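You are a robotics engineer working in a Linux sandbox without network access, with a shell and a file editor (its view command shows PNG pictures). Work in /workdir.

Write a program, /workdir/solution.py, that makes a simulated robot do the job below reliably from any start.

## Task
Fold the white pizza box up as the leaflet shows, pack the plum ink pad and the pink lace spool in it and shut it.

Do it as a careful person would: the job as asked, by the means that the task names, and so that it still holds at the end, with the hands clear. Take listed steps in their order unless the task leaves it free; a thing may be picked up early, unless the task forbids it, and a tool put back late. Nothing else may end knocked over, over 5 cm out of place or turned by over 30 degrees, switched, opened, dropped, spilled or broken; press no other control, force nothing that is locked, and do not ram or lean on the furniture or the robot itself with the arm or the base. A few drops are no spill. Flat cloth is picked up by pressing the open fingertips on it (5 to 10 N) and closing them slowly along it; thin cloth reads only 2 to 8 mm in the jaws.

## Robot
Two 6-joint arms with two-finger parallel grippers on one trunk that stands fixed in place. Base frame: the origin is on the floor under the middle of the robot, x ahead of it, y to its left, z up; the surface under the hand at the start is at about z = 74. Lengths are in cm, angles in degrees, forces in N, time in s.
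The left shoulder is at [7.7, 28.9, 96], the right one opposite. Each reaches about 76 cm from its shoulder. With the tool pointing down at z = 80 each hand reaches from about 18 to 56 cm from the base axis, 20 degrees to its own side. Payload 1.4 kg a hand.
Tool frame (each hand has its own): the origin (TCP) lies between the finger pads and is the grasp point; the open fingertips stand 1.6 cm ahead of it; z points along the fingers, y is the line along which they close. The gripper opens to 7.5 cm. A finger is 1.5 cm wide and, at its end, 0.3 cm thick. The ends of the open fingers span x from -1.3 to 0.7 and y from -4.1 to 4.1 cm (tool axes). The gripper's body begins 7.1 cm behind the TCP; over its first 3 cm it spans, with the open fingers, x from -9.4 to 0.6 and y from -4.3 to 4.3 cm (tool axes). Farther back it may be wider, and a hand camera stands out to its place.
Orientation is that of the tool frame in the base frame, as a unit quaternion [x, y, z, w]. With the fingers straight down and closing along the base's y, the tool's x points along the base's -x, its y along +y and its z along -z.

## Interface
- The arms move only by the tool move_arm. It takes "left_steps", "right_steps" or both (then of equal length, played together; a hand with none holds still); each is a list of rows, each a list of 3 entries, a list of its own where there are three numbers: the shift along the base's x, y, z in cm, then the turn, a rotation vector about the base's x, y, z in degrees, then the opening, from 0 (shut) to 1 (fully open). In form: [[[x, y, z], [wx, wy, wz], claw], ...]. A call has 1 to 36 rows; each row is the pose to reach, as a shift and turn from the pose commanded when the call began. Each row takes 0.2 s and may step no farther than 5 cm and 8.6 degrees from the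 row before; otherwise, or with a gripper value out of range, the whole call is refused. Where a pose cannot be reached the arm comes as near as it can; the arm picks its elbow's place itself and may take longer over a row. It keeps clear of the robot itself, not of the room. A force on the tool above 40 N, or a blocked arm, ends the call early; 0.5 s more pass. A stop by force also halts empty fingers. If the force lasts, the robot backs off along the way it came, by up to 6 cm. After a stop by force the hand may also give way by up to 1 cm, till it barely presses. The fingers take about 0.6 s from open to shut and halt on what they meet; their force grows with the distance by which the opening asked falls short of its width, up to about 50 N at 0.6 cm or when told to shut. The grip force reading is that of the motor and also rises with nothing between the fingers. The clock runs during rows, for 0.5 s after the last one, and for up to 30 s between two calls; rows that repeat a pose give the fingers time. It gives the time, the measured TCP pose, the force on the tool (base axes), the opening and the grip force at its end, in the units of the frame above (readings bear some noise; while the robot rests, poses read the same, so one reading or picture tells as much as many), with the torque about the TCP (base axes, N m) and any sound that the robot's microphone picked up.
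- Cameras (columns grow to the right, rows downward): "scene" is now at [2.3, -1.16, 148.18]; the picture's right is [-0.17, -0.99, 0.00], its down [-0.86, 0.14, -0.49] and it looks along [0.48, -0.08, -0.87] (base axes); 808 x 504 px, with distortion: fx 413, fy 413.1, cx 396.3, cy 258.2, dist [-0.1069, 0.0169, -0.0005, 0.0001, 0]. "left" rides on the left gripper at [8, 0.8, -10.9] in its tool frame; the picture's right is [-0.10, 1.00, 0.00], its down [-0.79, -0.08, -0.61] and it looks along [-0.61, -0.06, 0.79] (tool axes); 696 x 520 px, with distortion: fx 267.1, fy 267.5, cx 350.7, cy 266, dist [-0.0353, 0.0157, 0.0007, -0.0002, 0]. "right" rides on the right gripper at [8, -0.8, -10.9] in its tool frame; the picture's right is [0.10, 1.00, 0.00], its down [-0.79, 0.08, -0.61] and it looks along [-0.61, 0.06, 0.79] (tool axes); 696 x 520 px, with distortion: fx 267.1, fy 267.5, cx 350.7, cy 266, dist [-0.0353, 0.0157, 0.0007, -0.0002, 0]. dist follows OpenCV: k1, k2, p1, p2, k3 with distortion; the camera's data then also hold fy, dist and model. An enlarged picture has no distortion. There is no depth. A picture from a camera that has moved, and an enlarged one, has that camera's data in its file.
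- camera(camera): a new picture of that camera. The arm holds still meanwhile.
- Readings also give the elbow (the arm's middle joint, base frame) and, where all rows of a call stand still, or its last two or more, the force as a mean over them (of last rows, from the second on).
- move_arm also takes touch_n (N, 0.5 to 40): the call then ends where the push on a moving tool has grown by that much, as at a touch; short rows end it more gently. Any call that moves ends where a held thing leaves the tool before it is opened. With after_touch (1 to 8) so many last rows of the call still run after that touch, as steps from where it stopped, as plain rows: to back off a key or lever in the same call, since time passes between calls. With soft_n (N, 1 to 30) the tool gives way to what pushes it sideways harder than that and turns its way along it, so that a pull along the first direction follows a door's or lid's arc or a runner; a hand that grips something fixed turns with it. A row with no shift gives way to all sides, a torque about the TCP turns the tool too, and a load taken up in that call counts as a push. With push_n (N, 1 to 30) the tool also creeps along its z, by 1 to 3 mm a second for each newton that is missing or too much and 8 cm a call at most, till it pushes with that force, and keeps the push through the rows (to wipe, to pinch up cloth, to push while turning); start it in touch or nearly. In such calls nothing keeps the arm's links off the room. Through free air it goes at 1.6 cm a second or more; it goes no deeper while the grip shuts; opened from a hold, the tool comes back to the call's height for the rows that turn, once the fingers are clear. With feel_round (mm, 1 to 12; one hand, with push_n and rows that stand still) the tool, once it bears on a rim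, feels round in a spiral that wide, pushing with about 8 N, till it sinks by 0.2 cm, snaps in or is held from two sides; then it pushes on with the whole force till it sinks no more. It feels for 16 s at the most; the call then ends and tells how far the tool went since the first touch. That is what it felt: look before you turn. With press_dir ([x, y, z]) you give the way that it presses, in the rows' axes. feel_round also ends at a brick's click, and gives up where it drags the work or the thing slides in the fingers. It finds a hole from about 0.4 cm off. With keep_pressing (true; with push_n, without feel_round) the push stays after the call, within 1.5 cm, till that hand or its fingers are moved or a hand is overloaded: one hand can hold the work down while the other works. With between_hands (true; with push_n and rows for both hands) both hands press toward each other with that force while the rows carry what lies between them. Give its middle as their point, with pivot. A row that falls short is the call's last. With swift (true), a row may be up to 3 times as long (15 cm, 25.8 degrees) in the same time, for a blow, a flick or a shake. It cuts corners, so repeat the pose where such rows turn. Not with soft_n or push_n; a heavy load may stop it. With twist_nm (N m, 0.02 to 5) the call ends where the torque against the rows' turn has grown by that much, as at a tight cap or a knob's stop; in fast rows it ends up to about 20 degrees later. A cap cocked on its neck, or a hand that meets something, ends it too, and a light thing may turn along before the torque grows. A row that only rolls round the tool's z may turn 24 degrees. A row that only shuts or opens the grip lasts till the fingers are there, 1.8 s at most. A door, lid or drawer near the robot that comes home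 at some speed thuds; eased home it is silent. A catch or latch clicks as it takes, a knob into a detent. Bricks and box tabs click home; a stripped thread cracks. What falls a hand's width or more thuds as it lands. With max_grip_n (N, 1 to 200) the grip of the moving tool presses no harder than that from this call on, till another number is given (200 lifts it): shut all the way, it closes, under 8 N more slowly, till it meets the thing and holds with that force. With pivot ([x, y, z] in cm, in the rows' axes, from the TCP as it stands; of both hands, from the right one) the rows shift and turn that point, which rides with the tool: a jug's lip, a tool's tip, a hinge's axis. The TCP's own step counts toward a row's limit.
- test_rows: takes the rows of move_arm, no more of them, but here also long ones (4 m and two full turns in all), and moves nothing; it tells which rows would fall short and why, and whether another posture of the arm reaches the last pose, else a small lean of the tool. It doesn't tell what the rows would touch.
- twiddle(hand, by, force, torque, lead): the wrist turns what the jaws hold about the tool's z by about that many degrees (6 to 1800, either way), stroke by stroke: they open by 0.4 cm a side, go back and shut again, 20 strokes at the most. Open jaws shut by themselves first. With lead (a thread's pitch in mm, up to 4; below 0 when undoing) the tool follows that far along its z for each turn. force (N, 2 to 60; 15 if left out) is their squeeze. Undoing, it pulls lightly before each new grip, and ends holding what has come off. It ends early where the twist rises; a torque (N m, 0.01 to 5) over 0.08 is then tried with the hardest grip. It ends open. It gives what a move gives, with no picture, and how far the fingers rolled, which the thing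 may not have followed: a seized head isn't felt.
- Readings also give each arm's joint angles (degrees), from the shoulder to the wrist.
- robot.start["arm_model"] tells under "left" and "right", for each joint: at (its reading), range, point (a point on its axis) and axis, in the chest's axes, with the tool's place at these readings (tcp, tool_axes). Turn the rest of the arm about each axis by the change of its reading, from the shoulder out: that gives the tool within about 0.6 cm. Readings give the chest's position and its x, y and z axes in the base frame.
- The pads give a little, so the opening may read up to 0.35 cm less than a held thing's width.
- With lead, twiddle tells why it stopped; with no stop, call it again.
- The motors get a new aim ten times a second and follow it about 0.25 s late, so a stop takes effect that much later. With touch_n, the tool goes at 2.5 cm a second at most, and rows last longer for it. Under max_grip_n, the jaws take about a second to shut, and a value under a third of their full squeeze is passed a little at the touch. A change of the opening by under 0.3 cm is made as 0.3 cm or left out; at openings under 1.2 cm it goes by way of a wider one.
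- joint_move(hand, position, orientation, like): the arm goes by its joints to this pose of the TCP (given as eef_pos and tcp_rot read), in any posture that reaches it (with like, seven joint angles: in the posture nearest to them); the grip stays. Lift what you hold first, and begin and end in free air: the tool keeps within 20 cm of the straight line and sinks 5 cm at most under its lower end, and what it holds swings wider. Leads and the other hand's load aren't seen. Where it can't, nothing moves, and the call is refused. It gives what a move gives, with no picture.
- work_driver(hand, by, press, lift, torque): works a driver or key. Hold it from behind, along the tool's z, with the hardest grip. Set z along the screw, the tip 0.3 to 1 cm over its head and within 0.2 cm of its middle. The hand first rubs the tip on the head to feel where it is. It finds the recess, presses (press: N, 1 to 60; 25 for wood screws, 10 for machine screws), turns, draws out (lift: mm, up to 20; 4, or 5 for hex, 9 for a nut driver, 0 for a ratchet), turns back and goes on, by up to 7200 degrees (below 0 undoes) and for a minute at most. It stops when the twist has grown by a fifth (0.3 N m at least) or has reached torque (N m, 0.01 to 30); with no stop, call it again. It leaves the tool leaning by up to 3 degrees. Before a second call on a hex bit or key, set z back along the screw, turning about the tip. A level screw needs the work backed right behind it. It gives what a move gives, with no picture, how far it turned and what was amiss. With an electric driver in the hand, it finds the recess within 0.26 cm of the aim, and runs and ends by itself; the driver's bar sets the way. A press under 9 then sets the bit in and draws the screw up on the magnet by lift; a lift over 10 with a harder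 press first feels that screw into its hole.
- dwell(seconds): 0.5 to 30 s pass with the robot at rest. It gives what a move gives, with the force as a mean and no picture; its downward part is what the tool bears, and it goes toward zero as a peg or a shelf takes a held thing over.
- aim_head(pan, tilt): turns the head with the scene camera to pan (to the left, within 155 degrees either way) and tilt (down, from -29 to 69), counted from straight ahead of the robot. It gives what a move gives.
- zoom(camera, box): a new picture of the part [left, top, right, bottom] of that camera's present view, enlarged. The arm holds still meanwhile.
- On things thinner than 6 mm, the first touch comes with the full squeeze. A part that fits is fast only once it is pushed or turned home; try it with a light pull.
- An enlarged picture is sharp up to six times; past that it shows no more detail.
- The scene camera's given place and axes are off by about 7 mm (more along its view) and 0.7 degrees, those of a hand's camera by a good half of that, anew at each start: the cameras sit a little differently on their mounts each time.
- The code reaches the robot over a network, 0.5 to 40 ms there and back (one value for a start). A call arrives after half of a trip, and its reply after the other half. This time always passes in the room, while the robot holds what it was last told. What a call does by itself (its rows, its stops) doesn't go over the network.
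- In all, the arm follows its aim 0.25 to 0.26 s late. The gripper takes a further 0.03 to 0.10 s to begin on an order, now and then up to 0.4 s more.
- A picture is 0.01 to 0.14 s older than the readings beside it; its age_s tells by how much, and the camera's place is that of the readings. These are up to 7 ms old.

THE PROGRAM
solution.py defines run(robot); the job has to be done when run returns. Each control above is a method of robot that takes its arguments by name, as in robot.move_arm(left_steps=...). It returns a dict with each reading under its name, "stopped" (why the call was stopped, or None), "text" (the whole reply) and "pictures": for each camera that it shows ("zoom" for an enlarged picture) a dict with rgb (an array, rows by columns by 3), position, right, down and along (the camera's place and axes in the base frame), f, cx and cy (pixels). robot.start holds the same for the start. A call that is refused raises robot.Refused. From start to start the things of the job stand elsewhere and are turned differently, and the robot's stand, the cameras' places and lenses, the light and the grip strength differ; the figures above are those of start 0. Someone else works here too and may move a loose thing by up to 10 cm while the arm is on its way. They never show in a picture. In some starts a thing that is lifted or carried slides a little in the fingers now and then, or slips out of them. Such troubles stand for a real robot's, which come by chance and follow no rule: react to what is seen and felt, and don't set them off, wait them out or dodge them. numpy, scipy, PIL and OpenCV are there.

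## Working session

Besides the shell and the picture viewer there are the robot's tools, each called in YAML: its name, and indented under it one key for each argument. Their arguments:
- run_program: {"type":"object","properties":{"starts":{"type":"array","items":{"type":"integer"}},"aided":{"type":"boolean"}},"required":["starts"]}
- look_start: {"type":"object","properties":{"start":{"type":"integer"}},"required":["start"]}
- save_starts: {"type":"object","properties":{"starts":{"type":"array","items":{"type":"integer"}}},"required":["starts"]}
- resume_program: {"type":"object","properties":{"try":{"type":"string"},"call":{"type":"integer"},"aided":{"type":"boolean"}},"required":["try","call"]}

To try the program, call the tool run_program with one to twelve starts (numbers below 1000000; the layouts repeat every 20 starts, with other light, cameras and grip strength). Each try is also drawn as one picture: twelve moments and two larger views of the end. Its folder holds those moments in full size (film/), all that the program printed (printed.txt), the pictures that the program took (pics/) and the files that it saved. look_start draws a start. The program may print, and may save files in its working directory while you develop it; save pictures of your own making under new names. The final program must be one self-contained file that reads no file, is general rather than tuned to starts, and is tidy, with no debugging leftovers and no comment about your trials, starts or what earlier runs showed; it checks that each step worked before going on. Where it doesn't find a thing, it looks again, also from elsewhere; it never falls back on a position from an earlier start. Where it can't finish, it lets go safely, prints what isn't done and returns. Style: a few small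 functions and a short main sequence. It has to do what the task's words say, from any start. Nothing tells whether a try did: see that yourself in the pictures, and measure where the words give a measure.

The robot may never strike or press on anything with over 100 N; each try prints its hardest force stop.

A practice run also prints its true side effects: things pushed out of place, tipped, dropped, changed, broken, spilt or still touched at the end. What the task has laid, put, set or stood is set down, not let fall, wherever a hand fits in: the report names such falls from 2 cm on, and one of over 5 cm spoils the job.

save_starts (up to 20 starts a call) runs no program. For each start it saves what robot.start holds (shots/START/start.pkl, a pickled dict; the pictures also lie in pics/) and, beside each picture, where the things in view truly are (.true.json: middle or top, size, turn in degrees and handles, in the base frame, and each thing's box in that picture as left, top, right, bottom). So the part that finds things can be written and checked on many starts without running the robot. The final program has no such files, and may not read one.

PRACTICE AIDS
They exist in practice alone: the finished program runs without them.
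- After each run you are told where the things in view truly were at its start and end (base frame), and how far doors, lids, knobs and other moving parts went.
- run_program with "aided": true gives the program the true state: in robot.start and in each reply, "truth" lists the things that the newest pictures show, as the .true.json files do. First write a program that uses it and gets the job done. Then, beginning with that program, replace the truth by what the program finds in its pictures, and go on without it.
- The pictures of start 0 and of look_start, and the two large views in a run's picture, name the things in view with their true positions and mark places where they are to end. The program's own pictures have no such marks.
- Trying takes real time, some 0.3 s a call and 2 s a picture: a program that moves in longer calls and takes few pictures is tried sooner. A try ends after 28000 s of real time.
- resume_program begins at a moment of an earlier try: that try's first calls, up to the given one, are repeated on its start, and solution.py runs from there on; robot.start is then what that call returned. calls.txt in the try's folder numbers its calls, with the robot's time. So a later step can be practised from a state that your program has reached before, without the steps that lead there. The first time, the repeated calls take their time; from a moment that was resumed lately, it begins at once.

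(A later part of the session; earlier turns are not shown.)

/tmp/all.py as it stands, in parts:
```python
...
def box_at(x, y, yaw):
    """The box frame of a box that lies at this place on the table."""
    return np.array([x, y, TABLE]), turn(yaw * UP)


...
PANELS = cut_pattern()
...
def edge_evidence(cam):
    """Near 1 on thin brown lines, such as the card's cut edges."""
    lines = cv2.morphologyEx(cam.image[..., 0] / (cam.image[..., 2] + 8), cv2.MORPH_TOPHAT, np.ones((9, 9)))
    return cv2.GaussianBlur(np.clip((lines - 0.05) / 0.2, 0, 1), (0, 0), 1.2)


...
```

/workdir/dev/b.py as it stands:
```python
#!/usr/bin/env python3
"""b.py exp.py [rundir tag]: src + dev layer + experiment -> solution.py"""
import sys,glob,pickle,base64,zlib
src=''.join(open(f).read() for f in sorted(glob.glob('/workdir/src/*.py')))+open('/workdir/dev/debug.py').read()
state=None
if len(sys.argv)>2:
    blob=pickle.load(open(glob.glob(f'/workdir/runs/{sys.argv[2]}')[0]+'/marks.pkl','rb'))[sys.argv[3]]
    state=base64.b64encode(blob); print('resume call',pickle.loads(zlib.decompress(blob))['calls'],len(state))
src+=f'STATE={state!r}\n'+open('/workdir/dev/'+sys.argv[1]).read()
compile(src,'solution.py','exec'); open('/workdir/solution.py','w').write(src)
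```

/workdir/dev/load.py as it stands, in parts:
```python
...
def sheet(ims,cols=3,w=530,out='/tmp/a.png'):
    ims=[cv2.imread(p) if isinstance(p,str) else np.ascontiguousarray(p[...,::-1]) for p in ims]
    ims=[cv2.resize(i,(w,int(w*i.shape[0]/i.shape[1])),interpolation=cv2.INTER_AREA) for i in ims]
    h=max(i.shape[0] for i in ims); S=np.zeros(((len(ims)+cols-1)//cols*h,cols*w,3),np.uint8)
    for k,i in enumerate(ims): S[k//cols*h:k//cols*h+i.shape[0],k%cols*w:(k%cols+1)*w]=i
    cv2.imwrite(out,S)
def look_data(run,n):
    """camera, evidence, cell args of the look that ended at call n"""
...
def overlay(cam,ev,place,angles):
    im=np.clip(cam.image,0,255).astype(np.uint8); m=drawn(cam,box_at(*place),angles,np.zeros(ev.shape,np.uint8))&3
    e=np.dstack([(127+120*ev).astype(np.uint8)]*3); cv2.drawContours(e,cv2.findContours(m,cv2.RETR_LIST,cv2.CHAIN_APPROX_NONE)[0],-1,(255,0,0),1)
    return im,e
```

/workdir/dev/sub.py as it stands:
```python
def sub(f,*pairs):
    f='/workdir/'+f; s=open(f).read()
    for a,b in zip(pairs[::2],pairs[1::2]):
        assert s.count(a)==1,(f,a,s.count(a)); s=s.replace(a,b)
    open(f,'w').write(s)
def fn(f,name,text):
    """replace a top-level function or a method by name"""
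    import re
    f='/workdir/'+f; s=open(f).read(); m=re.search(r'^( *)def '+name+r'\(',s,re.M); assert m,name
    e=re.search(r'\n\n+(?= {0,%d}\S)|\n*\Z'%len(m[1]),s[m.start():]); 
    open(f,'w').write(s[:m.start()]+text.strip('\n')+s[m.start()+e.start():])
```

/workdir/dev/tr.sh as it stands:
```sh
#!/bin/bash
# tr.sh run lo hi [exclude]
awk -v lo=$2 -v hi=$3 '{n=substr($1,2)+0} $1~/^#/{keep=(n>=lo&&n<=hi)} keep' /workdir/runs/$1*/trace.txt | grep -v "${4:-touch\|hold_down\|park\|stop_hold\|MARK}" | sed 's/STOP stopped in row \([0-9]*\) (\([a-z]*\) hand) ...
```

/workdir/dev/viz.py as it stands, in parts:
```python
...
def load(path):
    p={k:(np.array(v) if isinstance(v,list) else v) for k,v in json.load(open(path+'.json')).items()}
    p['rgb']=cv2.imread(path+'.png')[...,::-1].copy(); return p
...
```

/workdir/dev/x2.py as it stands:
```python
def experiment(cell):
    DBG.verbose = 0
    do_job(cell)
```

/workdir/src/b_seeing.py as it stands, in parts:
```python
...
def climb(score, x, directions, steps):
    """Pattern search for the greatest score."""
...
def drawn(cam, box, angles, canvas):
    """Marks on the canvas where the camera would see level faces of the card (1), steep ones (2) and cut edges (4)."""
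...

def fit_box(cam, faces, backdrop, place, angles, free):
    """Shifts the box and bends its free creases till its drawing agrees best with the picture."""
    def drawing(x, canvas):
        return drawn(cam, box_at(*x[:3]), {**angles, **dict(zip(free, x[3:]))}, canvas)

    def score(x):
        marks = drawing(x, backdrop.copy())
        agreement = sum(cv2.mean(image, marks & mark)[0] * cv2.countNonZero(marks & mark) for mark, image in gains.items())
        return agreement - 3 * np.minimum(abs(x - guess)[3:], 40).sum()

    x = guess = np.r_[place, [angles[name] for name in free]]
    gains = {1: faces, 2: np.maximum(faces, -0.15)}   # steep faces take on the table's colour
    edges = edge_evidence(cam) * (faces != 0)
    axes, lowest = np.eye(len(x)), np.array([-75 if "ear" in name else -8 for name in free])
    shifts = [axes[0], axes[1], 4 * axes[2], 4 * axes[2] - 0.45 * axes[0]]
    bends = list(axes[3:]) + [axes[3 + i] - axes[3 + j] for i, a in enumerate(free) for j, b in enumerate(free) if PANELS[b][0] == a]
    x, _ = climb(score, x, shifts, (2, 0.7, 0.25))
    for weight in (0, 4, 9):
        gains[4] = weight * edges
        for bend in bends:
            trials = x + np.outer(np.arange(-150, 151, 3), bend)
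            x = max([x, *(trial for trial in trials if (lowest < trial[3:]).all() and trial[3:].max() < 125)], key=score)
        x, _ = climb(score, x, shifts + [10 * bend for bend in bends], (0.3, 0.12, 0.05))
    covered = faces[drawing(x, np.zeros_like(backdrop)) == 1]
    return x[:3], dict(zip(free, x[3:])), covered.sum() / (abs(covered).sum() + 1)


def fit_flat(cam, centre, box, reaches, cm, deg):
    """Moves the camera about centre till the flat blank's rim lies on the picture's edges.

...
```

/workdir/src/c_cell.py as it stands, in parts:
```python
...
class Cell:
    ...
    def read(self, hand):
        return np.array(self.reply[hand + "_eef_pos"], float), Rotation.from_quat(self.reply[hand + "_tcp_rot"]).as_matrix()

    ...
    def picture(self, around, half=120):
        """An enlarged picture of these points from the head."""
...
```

View /workdir/runs/076_start22/film.png

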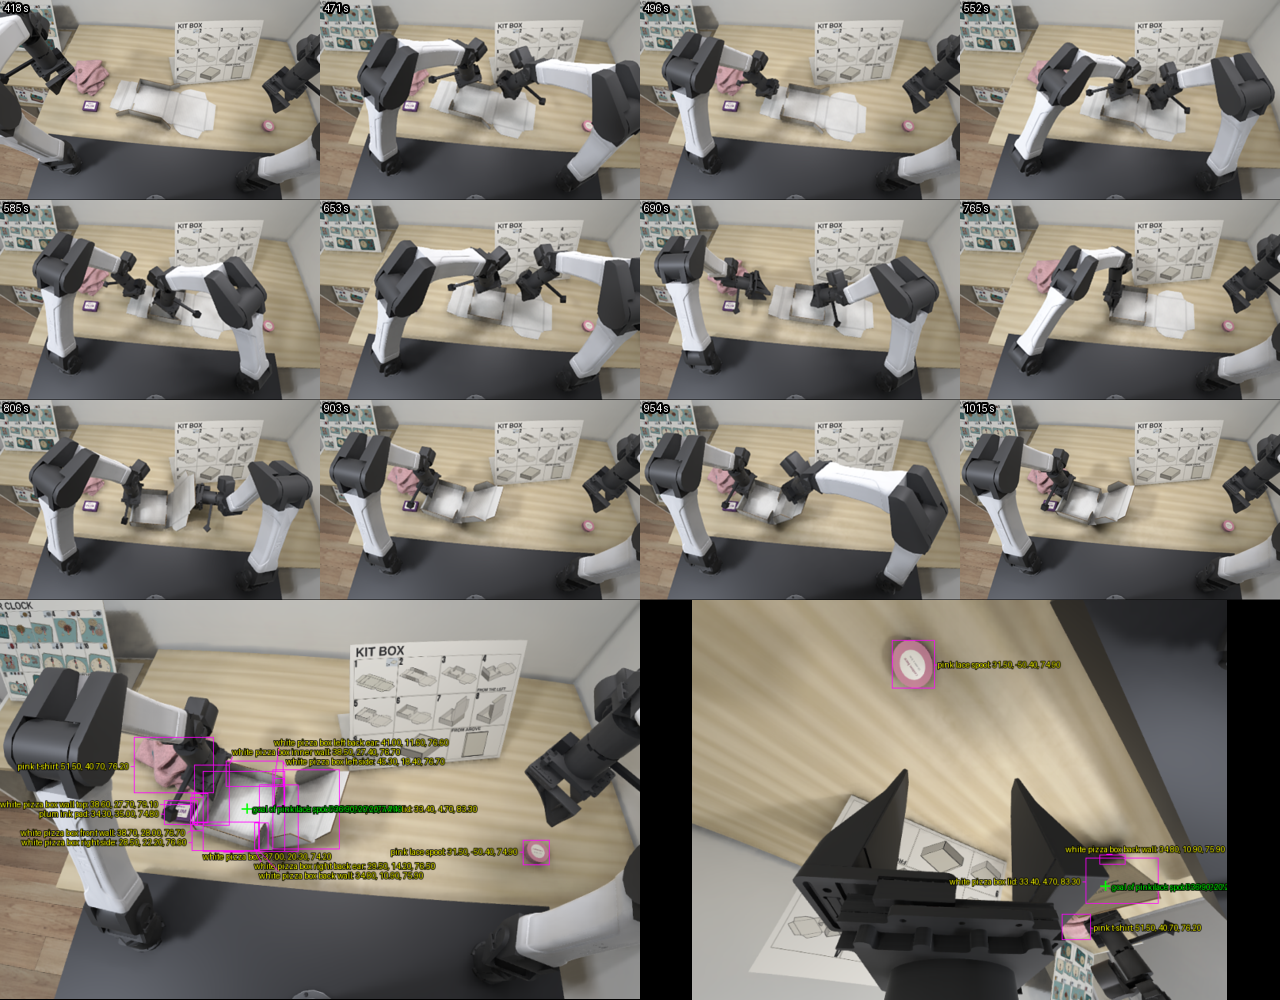

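```bash
cd /workdir && cat dev/load.py dev/evalfit.py; ls runs/076*/pics | tail -30
```

```text
"""exec this to get the final program's names (offline work)"""
import sys,pickle,json,glob,time
_src=''.join(open(f).read() for f in sorted(glob.glob('/workdir/src/*.py')))
open('/tmp/all.py','w').write(_src)
exec(compile(_src,'/tmp/all.py','exec'))
np.set_printoptions(precision=2,suppress=True,linewidth=200)
class Dummy:
    start=pickle.load(open('/workdir/shots/17/start.pkl','rb'))
def states():
    """(step, angles before) through the job"""
    c=Cell(Dummy()); c.distances=np.full(GRID.shape[:2],50.0); out=[]
    for st in [*tray_steps(),*lid_steps(),Step('shut',shut,{})]:
        out.append((st,dict(c.angles)))
        r=Rehearsal(c,partial(st.act,attempt=0)); c.angles=r.angles
        if 'lift the front' in st.what: c.angles['front']=3
    return out
import zlib
def pic(path):
    p=json.load(open(path[:-4]+'.json')); p['rgb']=cv2.imread(path)[...,::-1].copy(); return p
def cell_of(run,tag='ready'):
    d=pickle.loads(zlib.decompress(pickle.load(open(glob.glob(f'/workdir/runs/{run}')[0]+'/marks.pkl','rb'))[tag])); cell=Cell(Dummy())
    for h,(x,droop) in d.pop("x").items(): cell.model[h].x=x
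    cell.eye=Camera.__new__(Camera); cell.eye.__dict__.update(d.pop("eye"),image=np.zeros((504,808,3),np.float32))
    cell.items={n:(PAD if n==PAD.name else SPOOL,p) for n,p in d.pop("items").items()}; d.pop('calls'); cell.__dict__.update(d); return cell
def log_of(run): return pickle.load(open(glob.glob(f'/workdir/runs/{run}')[0]+'/log.pkl','rb'))
def sheet(ims,cols=3,w=530,out='/tmp/a.png'):
    ims=[cv2.imread(p) if isinstance(p,str) else np.ascontiguousarray(p[...,::-1]) for p in ims]
    ims=[cv2.resize(i,(w,int(w*i.shape[0]/i.shape[1])),interpolation=cv2.INTER_AREA) for i in ims]
    h=max(i.shape[0] for i in ims); S=np.zeros(((len(ims)+cols-1)//cols*h,cols*w,3),np.uint8)
    for k,i in enumerate(ims): S[k//cols*h:k//cols*h+i.shape[0],k%cols*w:(k%cols+1)*w]=i
    cv2.imwrite(out,S)
def look_data(run,n):
    """camera, evidence, cell args of the look that ended at call n"""
    log,looks=log_of(run); d=glob.glob(f'/workdir/runs/{run}')[0]
    k,p,R,args,out=[l for l in looks if l[0]==n][-1]
    i=[j for j,l in enumerate(looks) if l[0]==n][-1]
    zs=sorted(glob.glob(d+'/pics/*zoom.png'),key=lambda s:int(s.split('/')[-1].split('_')[0])); allz=[x[0] for x in log if x[1]=='zoom']
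    cam=Camera(pic(zs[len(zs)-len(allz)+allz.index(n)])).at(p,R)
    r=[x[4] for x in log if x[0]==n][0]
    arms=[links(h,joints(h,np.array(r[h+'_eef_pos']),Rotation.from_quat(r[h+'_tcp_rot']).as_matrix())) for h in HANDS]
    return cam,card_evidence(cam,hidden_by_robot(cam,arms)),args,out,r
def overlay(cam,ev,place,angles):
    im=np.clip(cam.image,0,255).astype(np.uint8); m=drawn(cam,box_at(*place),angles,np.zeros(ev.shape,np.uint8))&3
    e=np.dstack([(127+120*ev).astype(np.uint8)]*3); cv2.drawContours(e,cv2.findContours(m,cv2.RETR_LIST,cv2.CHAIN_APPROX_NONE)[0],-1,(255,0,0),1)
    return im,e
"""evalfit.py thresh run...: refit all looks that have free creases, compare with truth"""
exec(open('/workdir/dev/load.py').read())
from collections import defaultdict
NAMES = {"left side": "far", "right side": "near", "left front ear": "far front ear", "right front ear": "near front ear", "left back ear": "far back ear", "right back ear": "near back ear", "front wall": "front", "wall top": "top", "inner wall": "inner", "back wall": "back", "lid": "lid", "lid flap": "flap", "left lid wing": "far wing", "right lid wing": "near wing"}
err=defaultdict(list); T=[]; dp=[]
for run in sys.argv[2:]:
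    log,looks=log_of(run); marks=pickle.load(open(glob.glob(f'/workdir/runs/{run}')[0]+'/marks.pkl','rb'))
    obst=cell_of(run,list(marks)[-1]).obstacles if marks else np.zeros(GRID.shape[:2],np.uint8)
    seen={}; at={}
    for n,c,w,a,r in log:
        t=r.get('truth') or []; t=t['things'] if isinstance(t,dict) else t
        for x in t:
            if x['name'][16:] in NAMES and 'now' in x: seen[NAMES[x['name'][16:]]]=(x['now'],n)
            if x['name']=='white pizza box' and 'centre' in x: seen['place']=np.array([*x['centre'][:2],(x['yaw']+360)%360-180])
        at[n]=dict(seen)
    for l in looks:
        if not l[3][2]: continue
        n=l[0]; cam,ev,(place,angles,free),out,r=look_data(run,n)
        rows, columns = np.array([(20, 90), (20, 170), (80, 90), (80, 170)]).T
        lift = cv2.getPerspectiveTransform(np.float32([columns, rows]).T.copy(), np.float32(cam.pixels(GRID[rows, columns])))
        t=time.time(); new=fit_box(cam,ev,cv2.warpPerspective(obst, lift, cam.image.shape[1::-1]),place,angles,free); T.append(time.time()-t)
        if 'place' in at[n]: dp.append((out[0]-at[n]['place'],new[0]-at[n]['place']))
        for k in free:
            if k in at[n] and n-at[n][k][1]<7:
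                e=(out[1][k]-at[n][k][0],new[1][k]-at[n][k][0]); err[k].append(e)
                if abs(e[1])>float(sys.argv[1]): print(run,n,k,f'true {at[n][k][0]:.0f} old {out[1][k]:.0f} new {new[1][k]:.0f} fit {new[2]:.2f}')
for k,e in err.items(): e=np.array(e); print(k.ljust(15),len(e),'median',np.median(e,0).round(1),'max',abs(e).max(0).round(1))
print('time',np.mean(T).round(1),np.max(T).round(1),'place',np.mean(dp,0).ravel(),np.std(dp,0).ravel())
444_zoom.json
444_zoom.png
457_zoom.json
457_zoom.png
460_zoom.json
460_zoom.png
469_zoom.json
469_zoom.png
472_zoom.json
472_zoom.png
480_zoom.json
480_zoom.png
489_zoom.json
489_zoom.png
490_zoom.json
490_zoom.png
493_zoom.json
493_zoom.png
502_zoom.json
502_zoom.png
503_zoom.json
503_zoom.png
506_zoom.json
506_zoom.png
507_zoom.json
507_zoom.png
516_zoom.json
516_zoom.png
517_zoom.json
517_zoom.png
```

```bash
cd /workdir && cat > /tmp/t.py <<'E'
exec(open('/workdir/dev/load.py').read())
ims=[]
for n in (411,419):
    cam,ev,args,out,r=look_data('076*',n)
    print(args[0],out)
    im,e=overlay(cam,ev,out[0],{**args[1],**out[1]})
    ee=edge_evidence(cam)
    ims+=[im,e]
sheet(ims,2,800)
E
python3 /tmp/t.py
```

```text
[ 37.   17.3 -16. ] (array([ 37.26,  17.3 , -14.88]), {'back': np.float64(37.10000000000001), 'lid': np.float64(0.1000000000000012)}, np.float32(0.99216896))
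[ 37.26  17.3  -14.88] (array([ 37.76,  18.76, -13.84]), {'back': np.float64(39.000000000000014), 'lid': np.float64(-0.09999999999999898), 'far wing': np.float64(81.6)}, np.float32(0.92715997))
```

View /tmp/a.png

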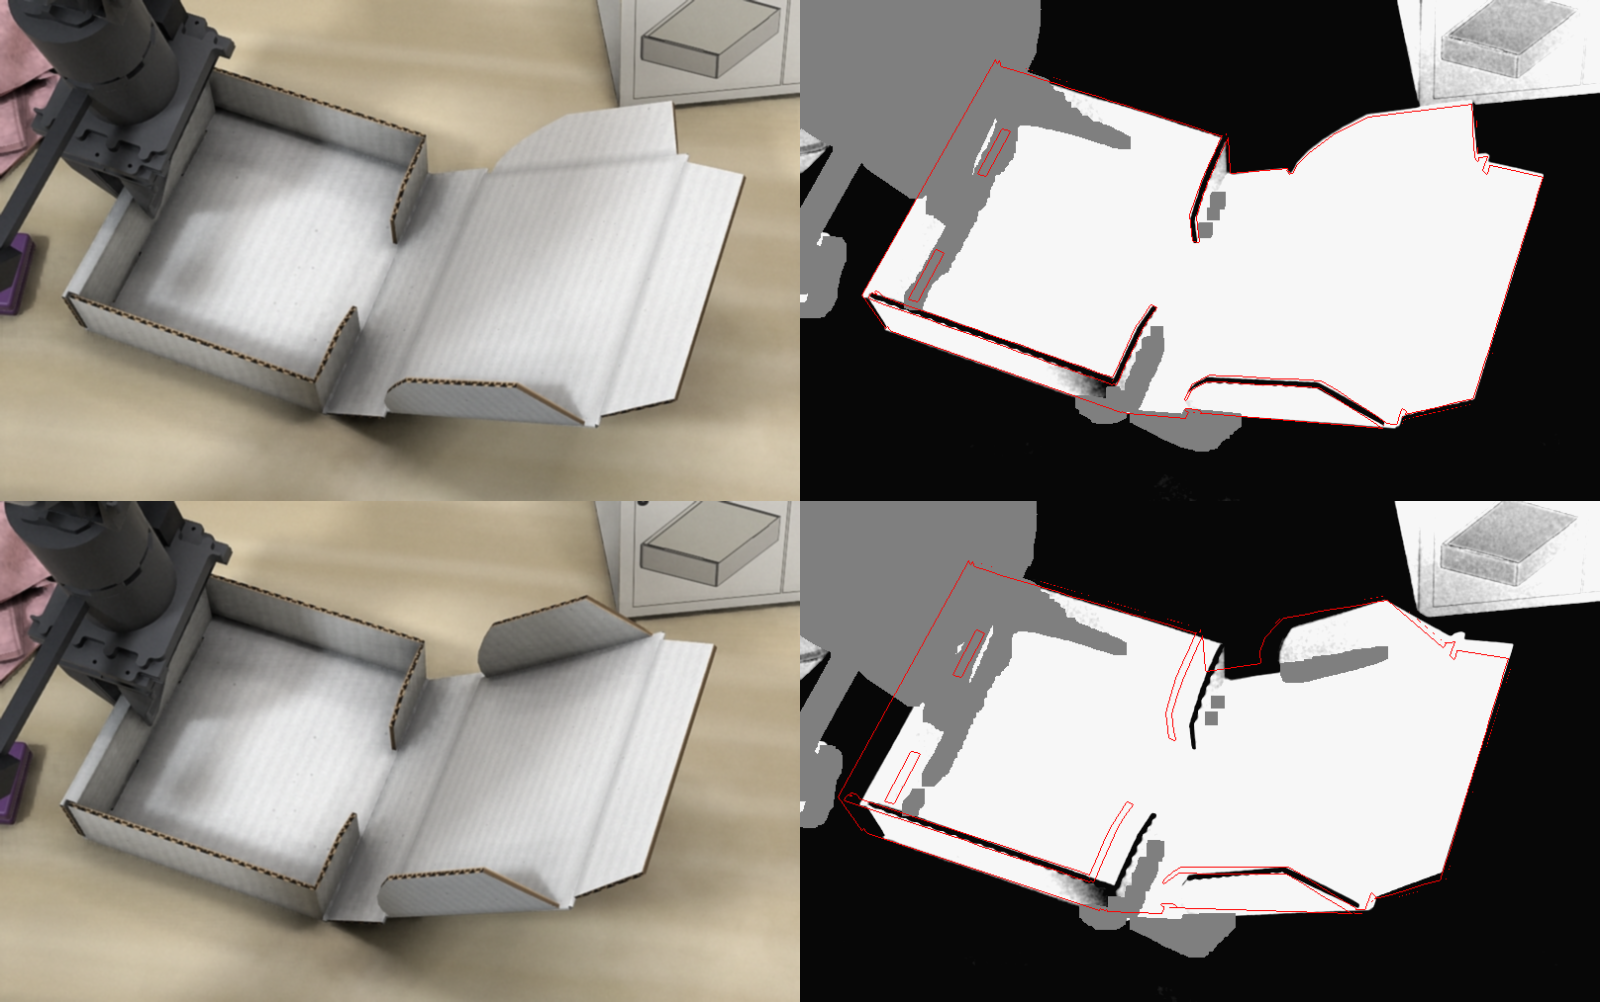

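```bash
cd /workdir && cat > /tmp/e.py <<'E'
exec(open('/workdir/dev/sub.py').read())
fn('b_seeing.py','fit_box','''def fit_box(cam, faces, backdrop, place, angles, free):
    """Shifts the box and bends its free creases till its drawing agrees best with the picture."""
    def drawing(x, canvas):
        return drawn(cam, box_at(*x[:3]), {**angles, **dict(zip(free, x[3:]))}, canvas)

    def score(x, edge_weight):
        marks = drawing(x, backdrop.copy())
        agreement = [cv2.mean(image, marks & mark)[0] * cv2.countNonZero(marks & mark) for mark, image in gains.items()]
        return np.dot(agreement, (1, 1, edge_weight)) - 3 * np.minimum(abs(x - guess)[3:], 40).sum()

    def refined(x, edge_weights):
        for edge_weight in edge_weights:
            merit = partial(score, edge_weight=edge_weight)
            for bend in bends:
                trials = x + np.outer(np.arange(-150, 151, 3), bend)
                x = max([x, *(trial for trial in trials if (lowest < trial[3:]).all() and trial[3:].max() < 125)], key=merit)
            x, best = climb(merit, x, shifts + [10 * bend for bend in bends], (0.3, 0.12, 0.05))
        return x, best

    guess = np.r_[place, [angles[name] for name in free]]
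    gains = {1: faces, 2: np.maximum(faces, -0.15), 4: edge_evidence(cam) * (faces != 0)}   # steep faces take on the table's colour
    axes, lowest = np.eye(len(guess)), np.array([-75 if "ear" in name else -8 for name in free])
    shifts = [axes[0], axes[1], 4 * axes[2], 4 * axes[2] - 0.45 * axes[0]]
    bends = list(axes[3:]) + [axes[3 + i] - axes[3 + j] for i, a in enumerate(free) for j, b in enumerate(free) if PANELS[b][0] == a]
    shifted, _ = climb(partial(score, edge_weight=0), guess, shifts, (2, 0.7, 0.25))
    x, _ = max(refined(shifted, (0, 4, 9)), refined(guess, (4, 9)), key=lambda result: result[1])
    covered = faces[drawing(x, np.zeros_like(backdrop)) == 1]
    return x[:3], dict(zip(free, x[3:])), covered.sum() / (abs(covered).sum() + 1)
''')
E
cat dev/sub.py; python3 /tmp/e.py && python3 dev/evalfit.py 5 '076*' '075*' '071*'
```

```text
def sub(f,*pairs):
    f='/workdir/'+f; s=open(f).read()
    for a,b in zip(pairs[::2],pairs[1::2]):
        assert s.count(a)==1,(f,a,s.count(a)); s=s.replace(a,b)
    open(f,'w').write(s)
def fn(f,name,text):
    """replace a top-level function or a method by name"""
    import re
    f='/workdir/'+f; s=open(f).read(); m=re.search(r'^( *)def '+name+r'\(',s,re.M); assert m,name
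    e=re.search(r'\n\n+(?= {0,%d}\S)|\n*\Z'%len(m[1]),s[m.start():]); 
    open(f,'w').write(s[:m.start()]+text.strip('\n')+s[m.start()+e.start():])Traceback (most recent call last):
  File "/tmp/e.py", line 2, in <module>
    fn('b_seeing.py','fit_box','''def fit_box(cam, faces, backdrop, place, angles, free):
    ~~^^^^^^^^^^^^^^^^^^^^^^^^^^^^^^^^^^^^^^^^^^^^^^^^^^^^^^^^^^^^^^^^^^^^^^^^^^^^^^^^^^^
        """Shifts the box and bends its free creases till its drawing agrees best with the picture."""
        ^^^^^^^^^^^^^^^^^^^^^^^^^^^^^^^^^^^^^^^^^^^^^^^^^^^^^^^^^^^^^^^^^^^^^^^^^^^^^^^^^^^^^^^^^^^^^^
    ...<25 lines>...
        return x[:3], dict(zip(free, x[3:])), covered.sum() / (abs(covered).sum() + 1)
        ^^^^^^^^^^^^^^^^^^^^^^^^^^^^^^^^^^^^^^^^^^^^^^^^^^^^^^^^^^^^^^^^^^^^^^^^^^^^^^
    ''')
    ^^^^
  File "<string>", line 9, in fn
FileNotFoundError: [Errno 2] No such file or directory: '/workdir/b_seeing.py'
```

```bash
cd /workdir && sed -i "s#fn('b_seeing.py'#fn('src/b_seeing.py'#" /tmp/e.py && python3 /tmp/e.py && timeout 550 python3 dev/evalfit.py 5 '076*' '075*' '071*'
```

```text
076* 400 back true 41 old 36 new 35 fit 1.00
076* 400 lid true 0 old 5 new 6 fit 1.00
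076* 408 back true 39 old 32 new 32 fit 0.97
076* 408 lid true -1 old 6 new 6 fit 0.97
076* 419 back true 41 old 39 new 50 fit 0.98
076* 419 lid true 7 old -0 new -7 fit 0.98
076* 427 back true 42 old 39 new 49 fit 0.98
076* 427 lid true 7 old 1 new -3 fit 0.98
076* 428 lid true 7 old 1 new 1 fit 0.93
076* 428 far wing true 90 old 82 new 82 fit 0.93
076* 431 back true 42 old 40 new 47 fit 0.99
076* 431 lid true 7 old 1 new -0 fit 0.99
076* 439 back true 42 old 40 new 49 fit 0.99
076* 439 lid true 8 old 1 new -2 fit 0.99
076* 440 lid true 8 old 2 new 2 fit 0.94
076* 440 far wing true 90 old 81 new 81 fit 0.94
076* 443 back true 42 old 39 new 49 fit 0.98
076* 443 lid true 8 old 2 new -2 fit 0.98
076* 444 lid true 8 old 2 new 2 fit 0.93
076* 453 lid true 9 old -1 new -1 fit 0.93
076* 453 far wing true 90 old 77 new 77 fit 0.93
075* 319 top true 1 old 15 new 16 fit 0.96
075* 412 front true 76 old 54 new 54 fit 0.96
075* 498 back true -1 old 5 new 7 fit 0.97
071* 406 back true 42 old 45 new 31 fit 0.98
071* 406 lid true 0 old -2 new 11 fit 0.98
front           6 median [0.3 0. ] max [22.8 22.8]
back            30 median [-0.7  0.8] max [ 6.8 10.5]
lid             30 median [-3.2 -3.1] max [ 9.6 13.5]
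near wing       3 median [-0.1  1.1] max [1.9 1.9]
far wing        9 median [-9.  -1.7] max [16.3 13.8]
near front ear  2 median [0.2 0.3] max [1.3 1.6]
near            2 median [-0.6 -0.9] max [0.7 1. ]
far             1 median [-0.6 -0.6] max [0.6 0.6]
far back ear    1 median [0.4 0.4] max [0.4 0.4]
near back ear   1 median [0.3 0.3] max [0.3 0.3]
top             1 median [14.3 14.8] max [14.3 14.8]
flap            2 median [ 2.1 -0.2] max [3.  1.6]
time 3.4 5.7 place [-0.27  0.94  0.22 -0.34  0.7   0.11] [0.21 0.88 0.54 0.15 0.6  0.45]
```

```bash
cd /workdir && python3 dev/b.py x2.py '076*' "fold the near wing in"
```

```text
resume call 408 74064
```

resume_program:
  try: "076_start22"
  call: 408
  aided: true

```text
start 22: the program ran to its end; ended at 1120 s after 102 calls; force stops 0; side effects: none; picture: runs/077_start22/film.png
truly, at the start (base frame, cm): white pizza box middle [30.9, -10.5, 74.1], turned 155.0 degrees; plum ink pad middle [36.0, 17.7, 74.8], turned -82.0 degrees; white pizza box inside top [30.8, -10.7, 74.3], turned 155.0 degrees; pink lace spool middle [31.5, -50.4, 74.9], turned -100.0 degrees; white pizza box right front ear middle [25.3, 3.6, 74.1], turned to -0.0 degrees (shut 90.0, open 0.0); white pizza box left lid wing middle [31.4, -33.3, 74.1], turned to 0.0 degrees (shut 90.0, open 0.0); white pizza box front wall middle [35.2, -1.2, 74.1], turned to -0.0 degrees (shut 90.0, open 0.0); white pizza box wall top middle [36.4, 1.3, 74.1], turned to -0.0 degrees (shut 90.0, open 0.0); white pizza box right side middle [20.8, -5.9, 74.1], turned to 0.0 degrees (shut 90.0, open 0.0); white pizza box inner wall middle [37.5, 3.8, 74.1], turned to 0.0 degrees (shut 90.0, open 0.0); white pizza box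 lid middle [22.4, -28.8, 74.1], turned to -0.0 degrees (shut 90.0, open 0.0); white pizza box left back ear middle [36.5, -24.5, 74.1], turned to 0.0 degrees (shut 90.0, open 0.0); white pizza box lid flap middle [18.4, -37.3, 74.1], turned to 0.0 degrees (shut 90.0, open 0.0); white pizza box back wall middle [26.5, -19.9, 74.1], turned to -0.0 degrees (shut 90.0, open 0.0); white pizza box left front ear middle [45.3, -5.7, 74.1], turned to -0.0 degrees (shut 90.0, open 0.0); white pizza box right back ear middle [16.5, -15.2, 74.1], turned to 0.0 degrees (shut 90.0, open 0.0)
truly, at the end (base frame, cm): white pizza box middle [40.4, 3.7, 74.1], turned -177.0 degrees; plum ink pad middle [43.2, 6.8, 75.1], turned -87.0 degrees; pink t-shirt middle [51.5, 40.7, 76.2], its own corners (two of the hem, then the upper outer ends) [[53.8, 35.6, 74.3], [50.9, 41.1, 74.2], [57.7, 43.9, 74.1], [40.0, 36.3, 74.1]], the middle of its top edge [48.0, 45.2, 74.2], 22% lying open; white pizza box wall top middle [40.0, 11.3, 79.0], turned to 87.5 degrees (shut 90.0, open 0.0); white pizza box front wall middle [40.0, 11.7, 76.6], turned to 89.5 degrees (shut 90.0, open 0.0); white pizza box inner wall middle [40.0, 11.0, 76.6], turned to 92.3 degrees (shut 90.0, open 0.0); white pizza box lid flap middle [40.1, 10.5, 76.4], turned to 84.0 degrees (shut 90.0, open 0.0); kit box leaflet middle [64.2, -23.9, 87.3], turned -79.0 degrees; white pizza box right side middle [31.8, 3.3, 76.6], turned to 91.1 degrees (shut 90.0, open 0.0); white pizza box right lid wing middle [32.2, 2.8, 76.8], turned to 89.5 degrees (shut 90.0, open 0.0); white pizza box lid middle [40.4, 3.0, 78.7], turned to 94.8 degrees (shut 90.0, open 0.0); white pizza box back wall middle [40.8, -4.3, 76.6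], turned to 87.5 degrees (shut 90.0, open 0.0)
truly, parts that move: white pizza box right front ear turns from 90 (shut) to 0 (open) degrees: -0 at the start, -0 to 95.2 on the way, 89.6 at the end; white pizza box left lid wing turns from 90 (shut) to 0 (open) degrees: 0 at the start, 0 to 150.1 on the way, 88.6 at the end; white pizza box front wall turns from 90 (shut) to 0 (open) degrees: -0 at the start, -0 to 90.7 on the way, 89.5 at the end; white pizza box wall top turns from 90 (shut) to 0 (open) degrees: -0 at the start, -0 to 97.7 on the way, 87.5 at the end; white pizza box right side turns from 90 (shut) to 0 (open) degrees: 0 at the start, 0 to 91.2 on the way, 91.1 at the end; white pizza box inner wall turns from 90 (shut) to 0 (open) degrees: 0 at the start, 0 to 110.2 on the way, 92.3 at the end; white pizza box lid turns from 90 (shut) to 0 (open) degrees: -0 at the start, -0.6 to 94.8 on the way, 94.8 at the end; white pizza box left back ear turns from 90 (shut) to 0 (open) degrees: 0 at the start, 0 to 90.1 on the way, 90.1 at the end
== fold the far wing in #408-419 at [37. 17. -14.] fw=85
== fold the flap in #419-429 at [37. 7. 0.] flap=60
== pack the plum ink pad #429-448
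#457 bring<pack<stow STOP ["right hand out of reach, approached as far as the arm can: row 24 (row 24: the arm would meet the robot's body; short by 1.2 cm and 2.0 degrees)"]
Stopped: out of reach
== pack the pink lace spool #448-485
== shut the lid #485-510 at [40. 4. 3.] back=88 lid=91/95
calls 510 real 444s
```

```bash
cd /workdir && dev/tr.sh 077 408 510 'touch\|MARK'
```

```text
#409 pinch_front<carry<make_roo L[-0.69 7.64 2.94]|4 w0.9 [44.3 20.2 0 0 ] far=91 near=91 ffe=90 nfe=90 fbe=90 nbe=89 front=90 top=89 inner=92 back=39
#410 carry<make_room L[-5.4 4.04 2.9 ]|6 w0.9 [37.6 16.8 -15 0 ]
#411 look [37.2 17.3 -14.9] [-0.4 0.5 0.1] fit 0.99 back=34/39 lid=4/-1
#412 pinch_front<fold_wing L[-0.67 7.56 2.9 ]|2 w0.9 [37.6 16.8 -15 0 ]
#413 fold_wing R[11.76 -21.9 11.02]|2 w7.0 [37.6 16.7 -15 0 ]
#414 fold_wing R[11.83 -21.42 11.57]|3 w0.2 [37.6 16.7 -15 0 ] fw=14
#415 fold_wing R[4.79 -16.7 15.02]|4 w0.2 [37.7 16.8 -14 0 ] lid=24 fw=150 nw=90
#417 fold_wing [37.7 16.8 -14 0 ] lid=8 fw=89
#418 park<fold_wing [37.7 16.8 -14 0 ]
#419 look [37.3 17.2 -14.4] [-0.4 0.4 -0.4] fit 0.99 back=38/40 lid=9/8 fw=85
== fold the far wing in #408-419 at [37 17 -14.] fw=85
#420 pinch_front<carry<make_roo L[-0.71 7.61 2.91]|3 w0.9 [37.6 16.7 -14 0 ]
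#421 carry<make_room L[-0.23 -2.74 2.96]|1 w0.9 [37.5 6.5 0 0 ]
#422 look [37.1 7 0 ] [-0.4 0.5 0 ] fit 0.96 back=35/40 lid=12/8
#423 pinch_front<fold_flap L[-0.71 7.6 2.96]|2 w0.9 [37.4 6.5 0 0 ]
#424 fold_flap [37.5 6.5 0 0 ]
#425 fold_flap R[0.73 -20.13 14.52]|5 w0.2 [37.5 6.5 0 0 ] lid=10 flap=102
#427 fold_flap [37.5 6.4 0 0 ] lid=9 flap=59
#428 park<fold_flap [37.5 6.4 0 0 ] back=33
#429 look [37.1 6.9 0 ] [-0.4 0.5 0 ] fit 0.95 back=29/33 lid=12/9 flap=60
== fold the flap in #419-429 at [37 7 0.] flap=60
#430 pinch_front<carry<make_roo L[-0.71 7.65 2.95]|4 w0.9 [37.5 6.4 0 0 ]
#431 carry<make_room<stow L[4.92 6.87 3.02]|6 w0.9 [42.9 5.5 -1 1 ] back=44
#432 look [42.7 6 0 ] [-0.2 0.5 1 ] fit 0.91 back=36/44 lid=17/8
#433 release_front<stow L[-0.58 7.61 11.43]|3 w3.0 [42.9 5.5 -1 0 ]
#434 park<release_front<stow [42.9 5.5 -1 0 ]
#435 look [42.6 6 -0.5] [-0.3 0.5 0.5] fit 0.93
#437 pick<pack<stow L[-9.23 29.45 9.6 ]|2 w7.5 [42.9 5.5 -1 0 ]
#438 pick<pack<stow L[-9.12 29.38 6.09]|2 w7.5 [42.9 5.5 -1 0 ]
#440 pick<pack<stow L[-8.95 29.14 1.98]|1 w7.5 [42.9 5.5 -1 0 ]
#441 pick<pack<stow L[-8.97 29.17 1.97]|1 w5.0 [42.9 5.5 -1 0 ]
#442 bring<pack<stow L[2.65 2.69 8.19]|8 w5.0 [42.9 5.5 -1 0 ]
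#443 bring<pack<stow L[2.63 2.69 3.11]|4 w5.0 [42.9 5.5 -1 0 ]
#444 bring<pack<stow L[2.58 2.68 2.31]|8 w5.0 [42.9 5.5 -1 0 ]
#445 bring<pack<stow L[2.61 2.76 10.94]|3 w6.3 [42.9 5.5 -1 0 ]
#446 park<bring<pack<stow [42.9 5.5 -1 0 ]
#447 look [42.6 6 -0.5] [-0.3 0.5 0.5] fit 0.92
== pack the plum ink pad #429-448
#449 look [42.6 6 -0.5] [-0.3 0.5 0.5] fit 0.92
#452 pick<pack<stow R[-11.39 -55.94 9.69]|3 w7.5 [42.9 5.5 -1 0 ]
#453 pick<pack<stow R[-11.41 -55.98 6.2 ]|1 w7.5 [42.9 5.5 -1 0 ]
#455 pick<pack<stow R[-11.25 -56.18 2.07]|2 w7.5 [42.9 5.5 -1 0 ]
#456 pick<pack<stow R[-11.24 -56.14 2 ]|1 w5.3 [42.9 5.5 -1 0 ]
#457 bring<pack<stow R[-18.66 -24.75 3.24]|3 w5.3 [42.9 5.5 -1 0 ]
#457 bring<pack<stow STOP ["right hand out of reach, approached as far as the arm can: row 24 (row 24: the arm would meet the robot's body; short by 1
Stopped: out of reach
#458 withdraw R[-18.7 -24.91 13.95]|2 w7.3 [42.9 5.5 -1 0 ]
#459 park<withdraw [42.9 5.5 -1 0 ]
#461 park<withdraw [42.9 5.5 -1 0 ]
#462 look [42.6 6 -0.5] [-0.3 0.5 0.5] fit 0.93
#464 pinch_front<carry<make_roo L[-0.75 7.65 11.71]|3 w4.0 [42.9 5.5 -1 0 ]
#465 look [42.6 6 -0.5] [-0.3 0.5 0.5] fit 0.92
#466 pinch_front<carry<make_roo L[-0.58 7.43 3.27]|9 w0.9 [42.9 5.1 -1 0 ]
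#467 pinch_front<carry<make_roo L[-0.58 7.43 3.27]|9 w0.9 [42.9 5.1 -1 0 ]
#468 carry<make_room<stow L[0.04 8.9 3.27]|8 w0.9 [43.5 6.3 -1 2 ]
#469 look [43.3 6.9 0 ] [-0.2 0.6 1 ] fit 0.91 back=42/44 lid=11/8
#470 release_front<stow L[-0.61 7.71 11.24]|2 w3.0 [43.5 6.3 -1 0 ]
#471 park<release_front<stow [43.5 6.3 -1 0 ]
#472 look [43.1 6.1 -1.6] [-0.4 -0.2 -0.6] fit 0.92
#474 pick<pack<stow R[-18.98 -25.55 9.63]|4 w7.3 [43.5 6.3 -1 0 ]
#475 pick<pack<stow R[-18.99 -25.58 6.12]|2 w7.3 [43.5 6.3 -1 0 ]
#477 pick<pack<stow R[-18.83 -25.29 1.92]|2 w7.3 [43.5 6.3 -1 0 ]
#478 pick<pack<stow R[-18.83 -25.29 1.94]|0 w5.3 [43.5 6.3 -1 0 ]
#479 bring<pack<stow R[-2.52 -3.97 8.16]|7 w5.3 [43.5 6.3 -1 0 ]
#480 bring<pack<stow R[-2.59 -4.07 3.23]|2 w5.3 [43.5 6.3 -1 0 ]
#481 bring<pack<stow R[-2.58 -4.03 2.21]|6 w5.3 [43.5 6.3 -1 0 ]
#482 bring<pack<stow R[-2.6 -3.98 10.91]|3 w6.7 [43.5 6.3 -1 0 ]
#483 park<bring<pack<stow [43.1 5.5 -3 0 ] lid=6 flap=48
#484 look [42.8 6 -3.6] [-0.3 0.5 -0.6] fit 0.93
== pack the pink lace spool #448-485
#486 pinch_front<carry<make_roo L[-0.8 7.6 11.66]|5 w4.0 [43.1 5.5 -3 0 ] back=35
#487 look [42.8 6 -3.6] [-0.3 0.5 -0.6] fit 0.92
#488 pinch_front<carry<make_roo L[-0.76 7.48 2.93]|1 w0.9 [43.1 5.3 -4 0 ]
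#489 pinch_front<carry<make_roo L[-0.76 7.48 2.92]|1 w0.9 [43.1 5.3 -4 0 ]
#490 carry<make_room L[-4.2 5.31 2.92]|4 w0.9 [40.3 3.5 2 0 ]
#491 look [39.9 4 2.2] [-0.4 0.5 0.2] fit 0.93 back=33/35 lid=8/6
#492 release_front<shut L[-0.65 7.66 11.41]|3 w3.0 [40.3 3.5 2 0 ] top=87
#493 park<release_front<shut [40.3 3.5 2 0 ]
#494 look [39.9 4 2.2] [-0.4 0.5 0.2] fit 0.93
#495 shut L[0.28 12.79 10.54]|3 w1.0 [40.3 3.5 2 0 ]
#496 look [39.9 4 2.2] [-0.4 0.5 0.2] fit 0.93
#497 shut [40.3 3.5 2 0 ]
#498 shut L[0.12 9.51 5.39]|3 w1.0 R[0.37 -21.88 5.12]|3 w7.5 [40.3 3.5 2 0 ]
#499 shut L[0.22 9.29 5.48]|3 w1.0 R[-0.02 -8.44 8.33]|6 w7.5 [40.3 3.3 2 0 ] back=90 lid=18
#500 shut R[0.08 -5.69 7.32]|5 w7.5 [40.4 3.4 3 0 ] lid=63
#501 shut L[0.28 10.5 10.58]|2 w0.0 R[0.11 -5.91 7.1 ]|2 w7.5 [40.4 3.2 2 0 ] lid=64
#502 shut L[0.24 8.06 9.64]|4 w0.0 R[0.19 -5.69 7.24]|4 w7.5 [40.4 3.3 3 0 ] flap=91
#503 shut L[0.15 8.58 5.7 ]|5 w0.0 R[0.21 -4.73 6.69]|7 w7.5 [40.5 3.5 3 0 ] lid=78 flap=98
#504 shut L[-0.89 14.71 13.44]|3 w1.0 R[0.14 -5.22 6.3 ]|3 w7.5 [40.4 3.7 3 0 ] back=87 lid=84 flap=91
#505 shut R[-0.04 -4.37 5.57]|11 w7.5 [40.4 3.7 3 0 ] back=90 lid=92 flap=88
#507 shut [40.4 3.7 3 0 ] back=88 lid=95 flap=84
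#508 park<shut [40.4 3.7 3 0 ]
#510 look [40 4.2 2.9] [-0.4 0.5 -0.1] fit 0.86 back=88 lid=91/95
== shut the lid #485-510 at [40 4 3.] back=88 lid=91/95
calls 510 real 444s
```

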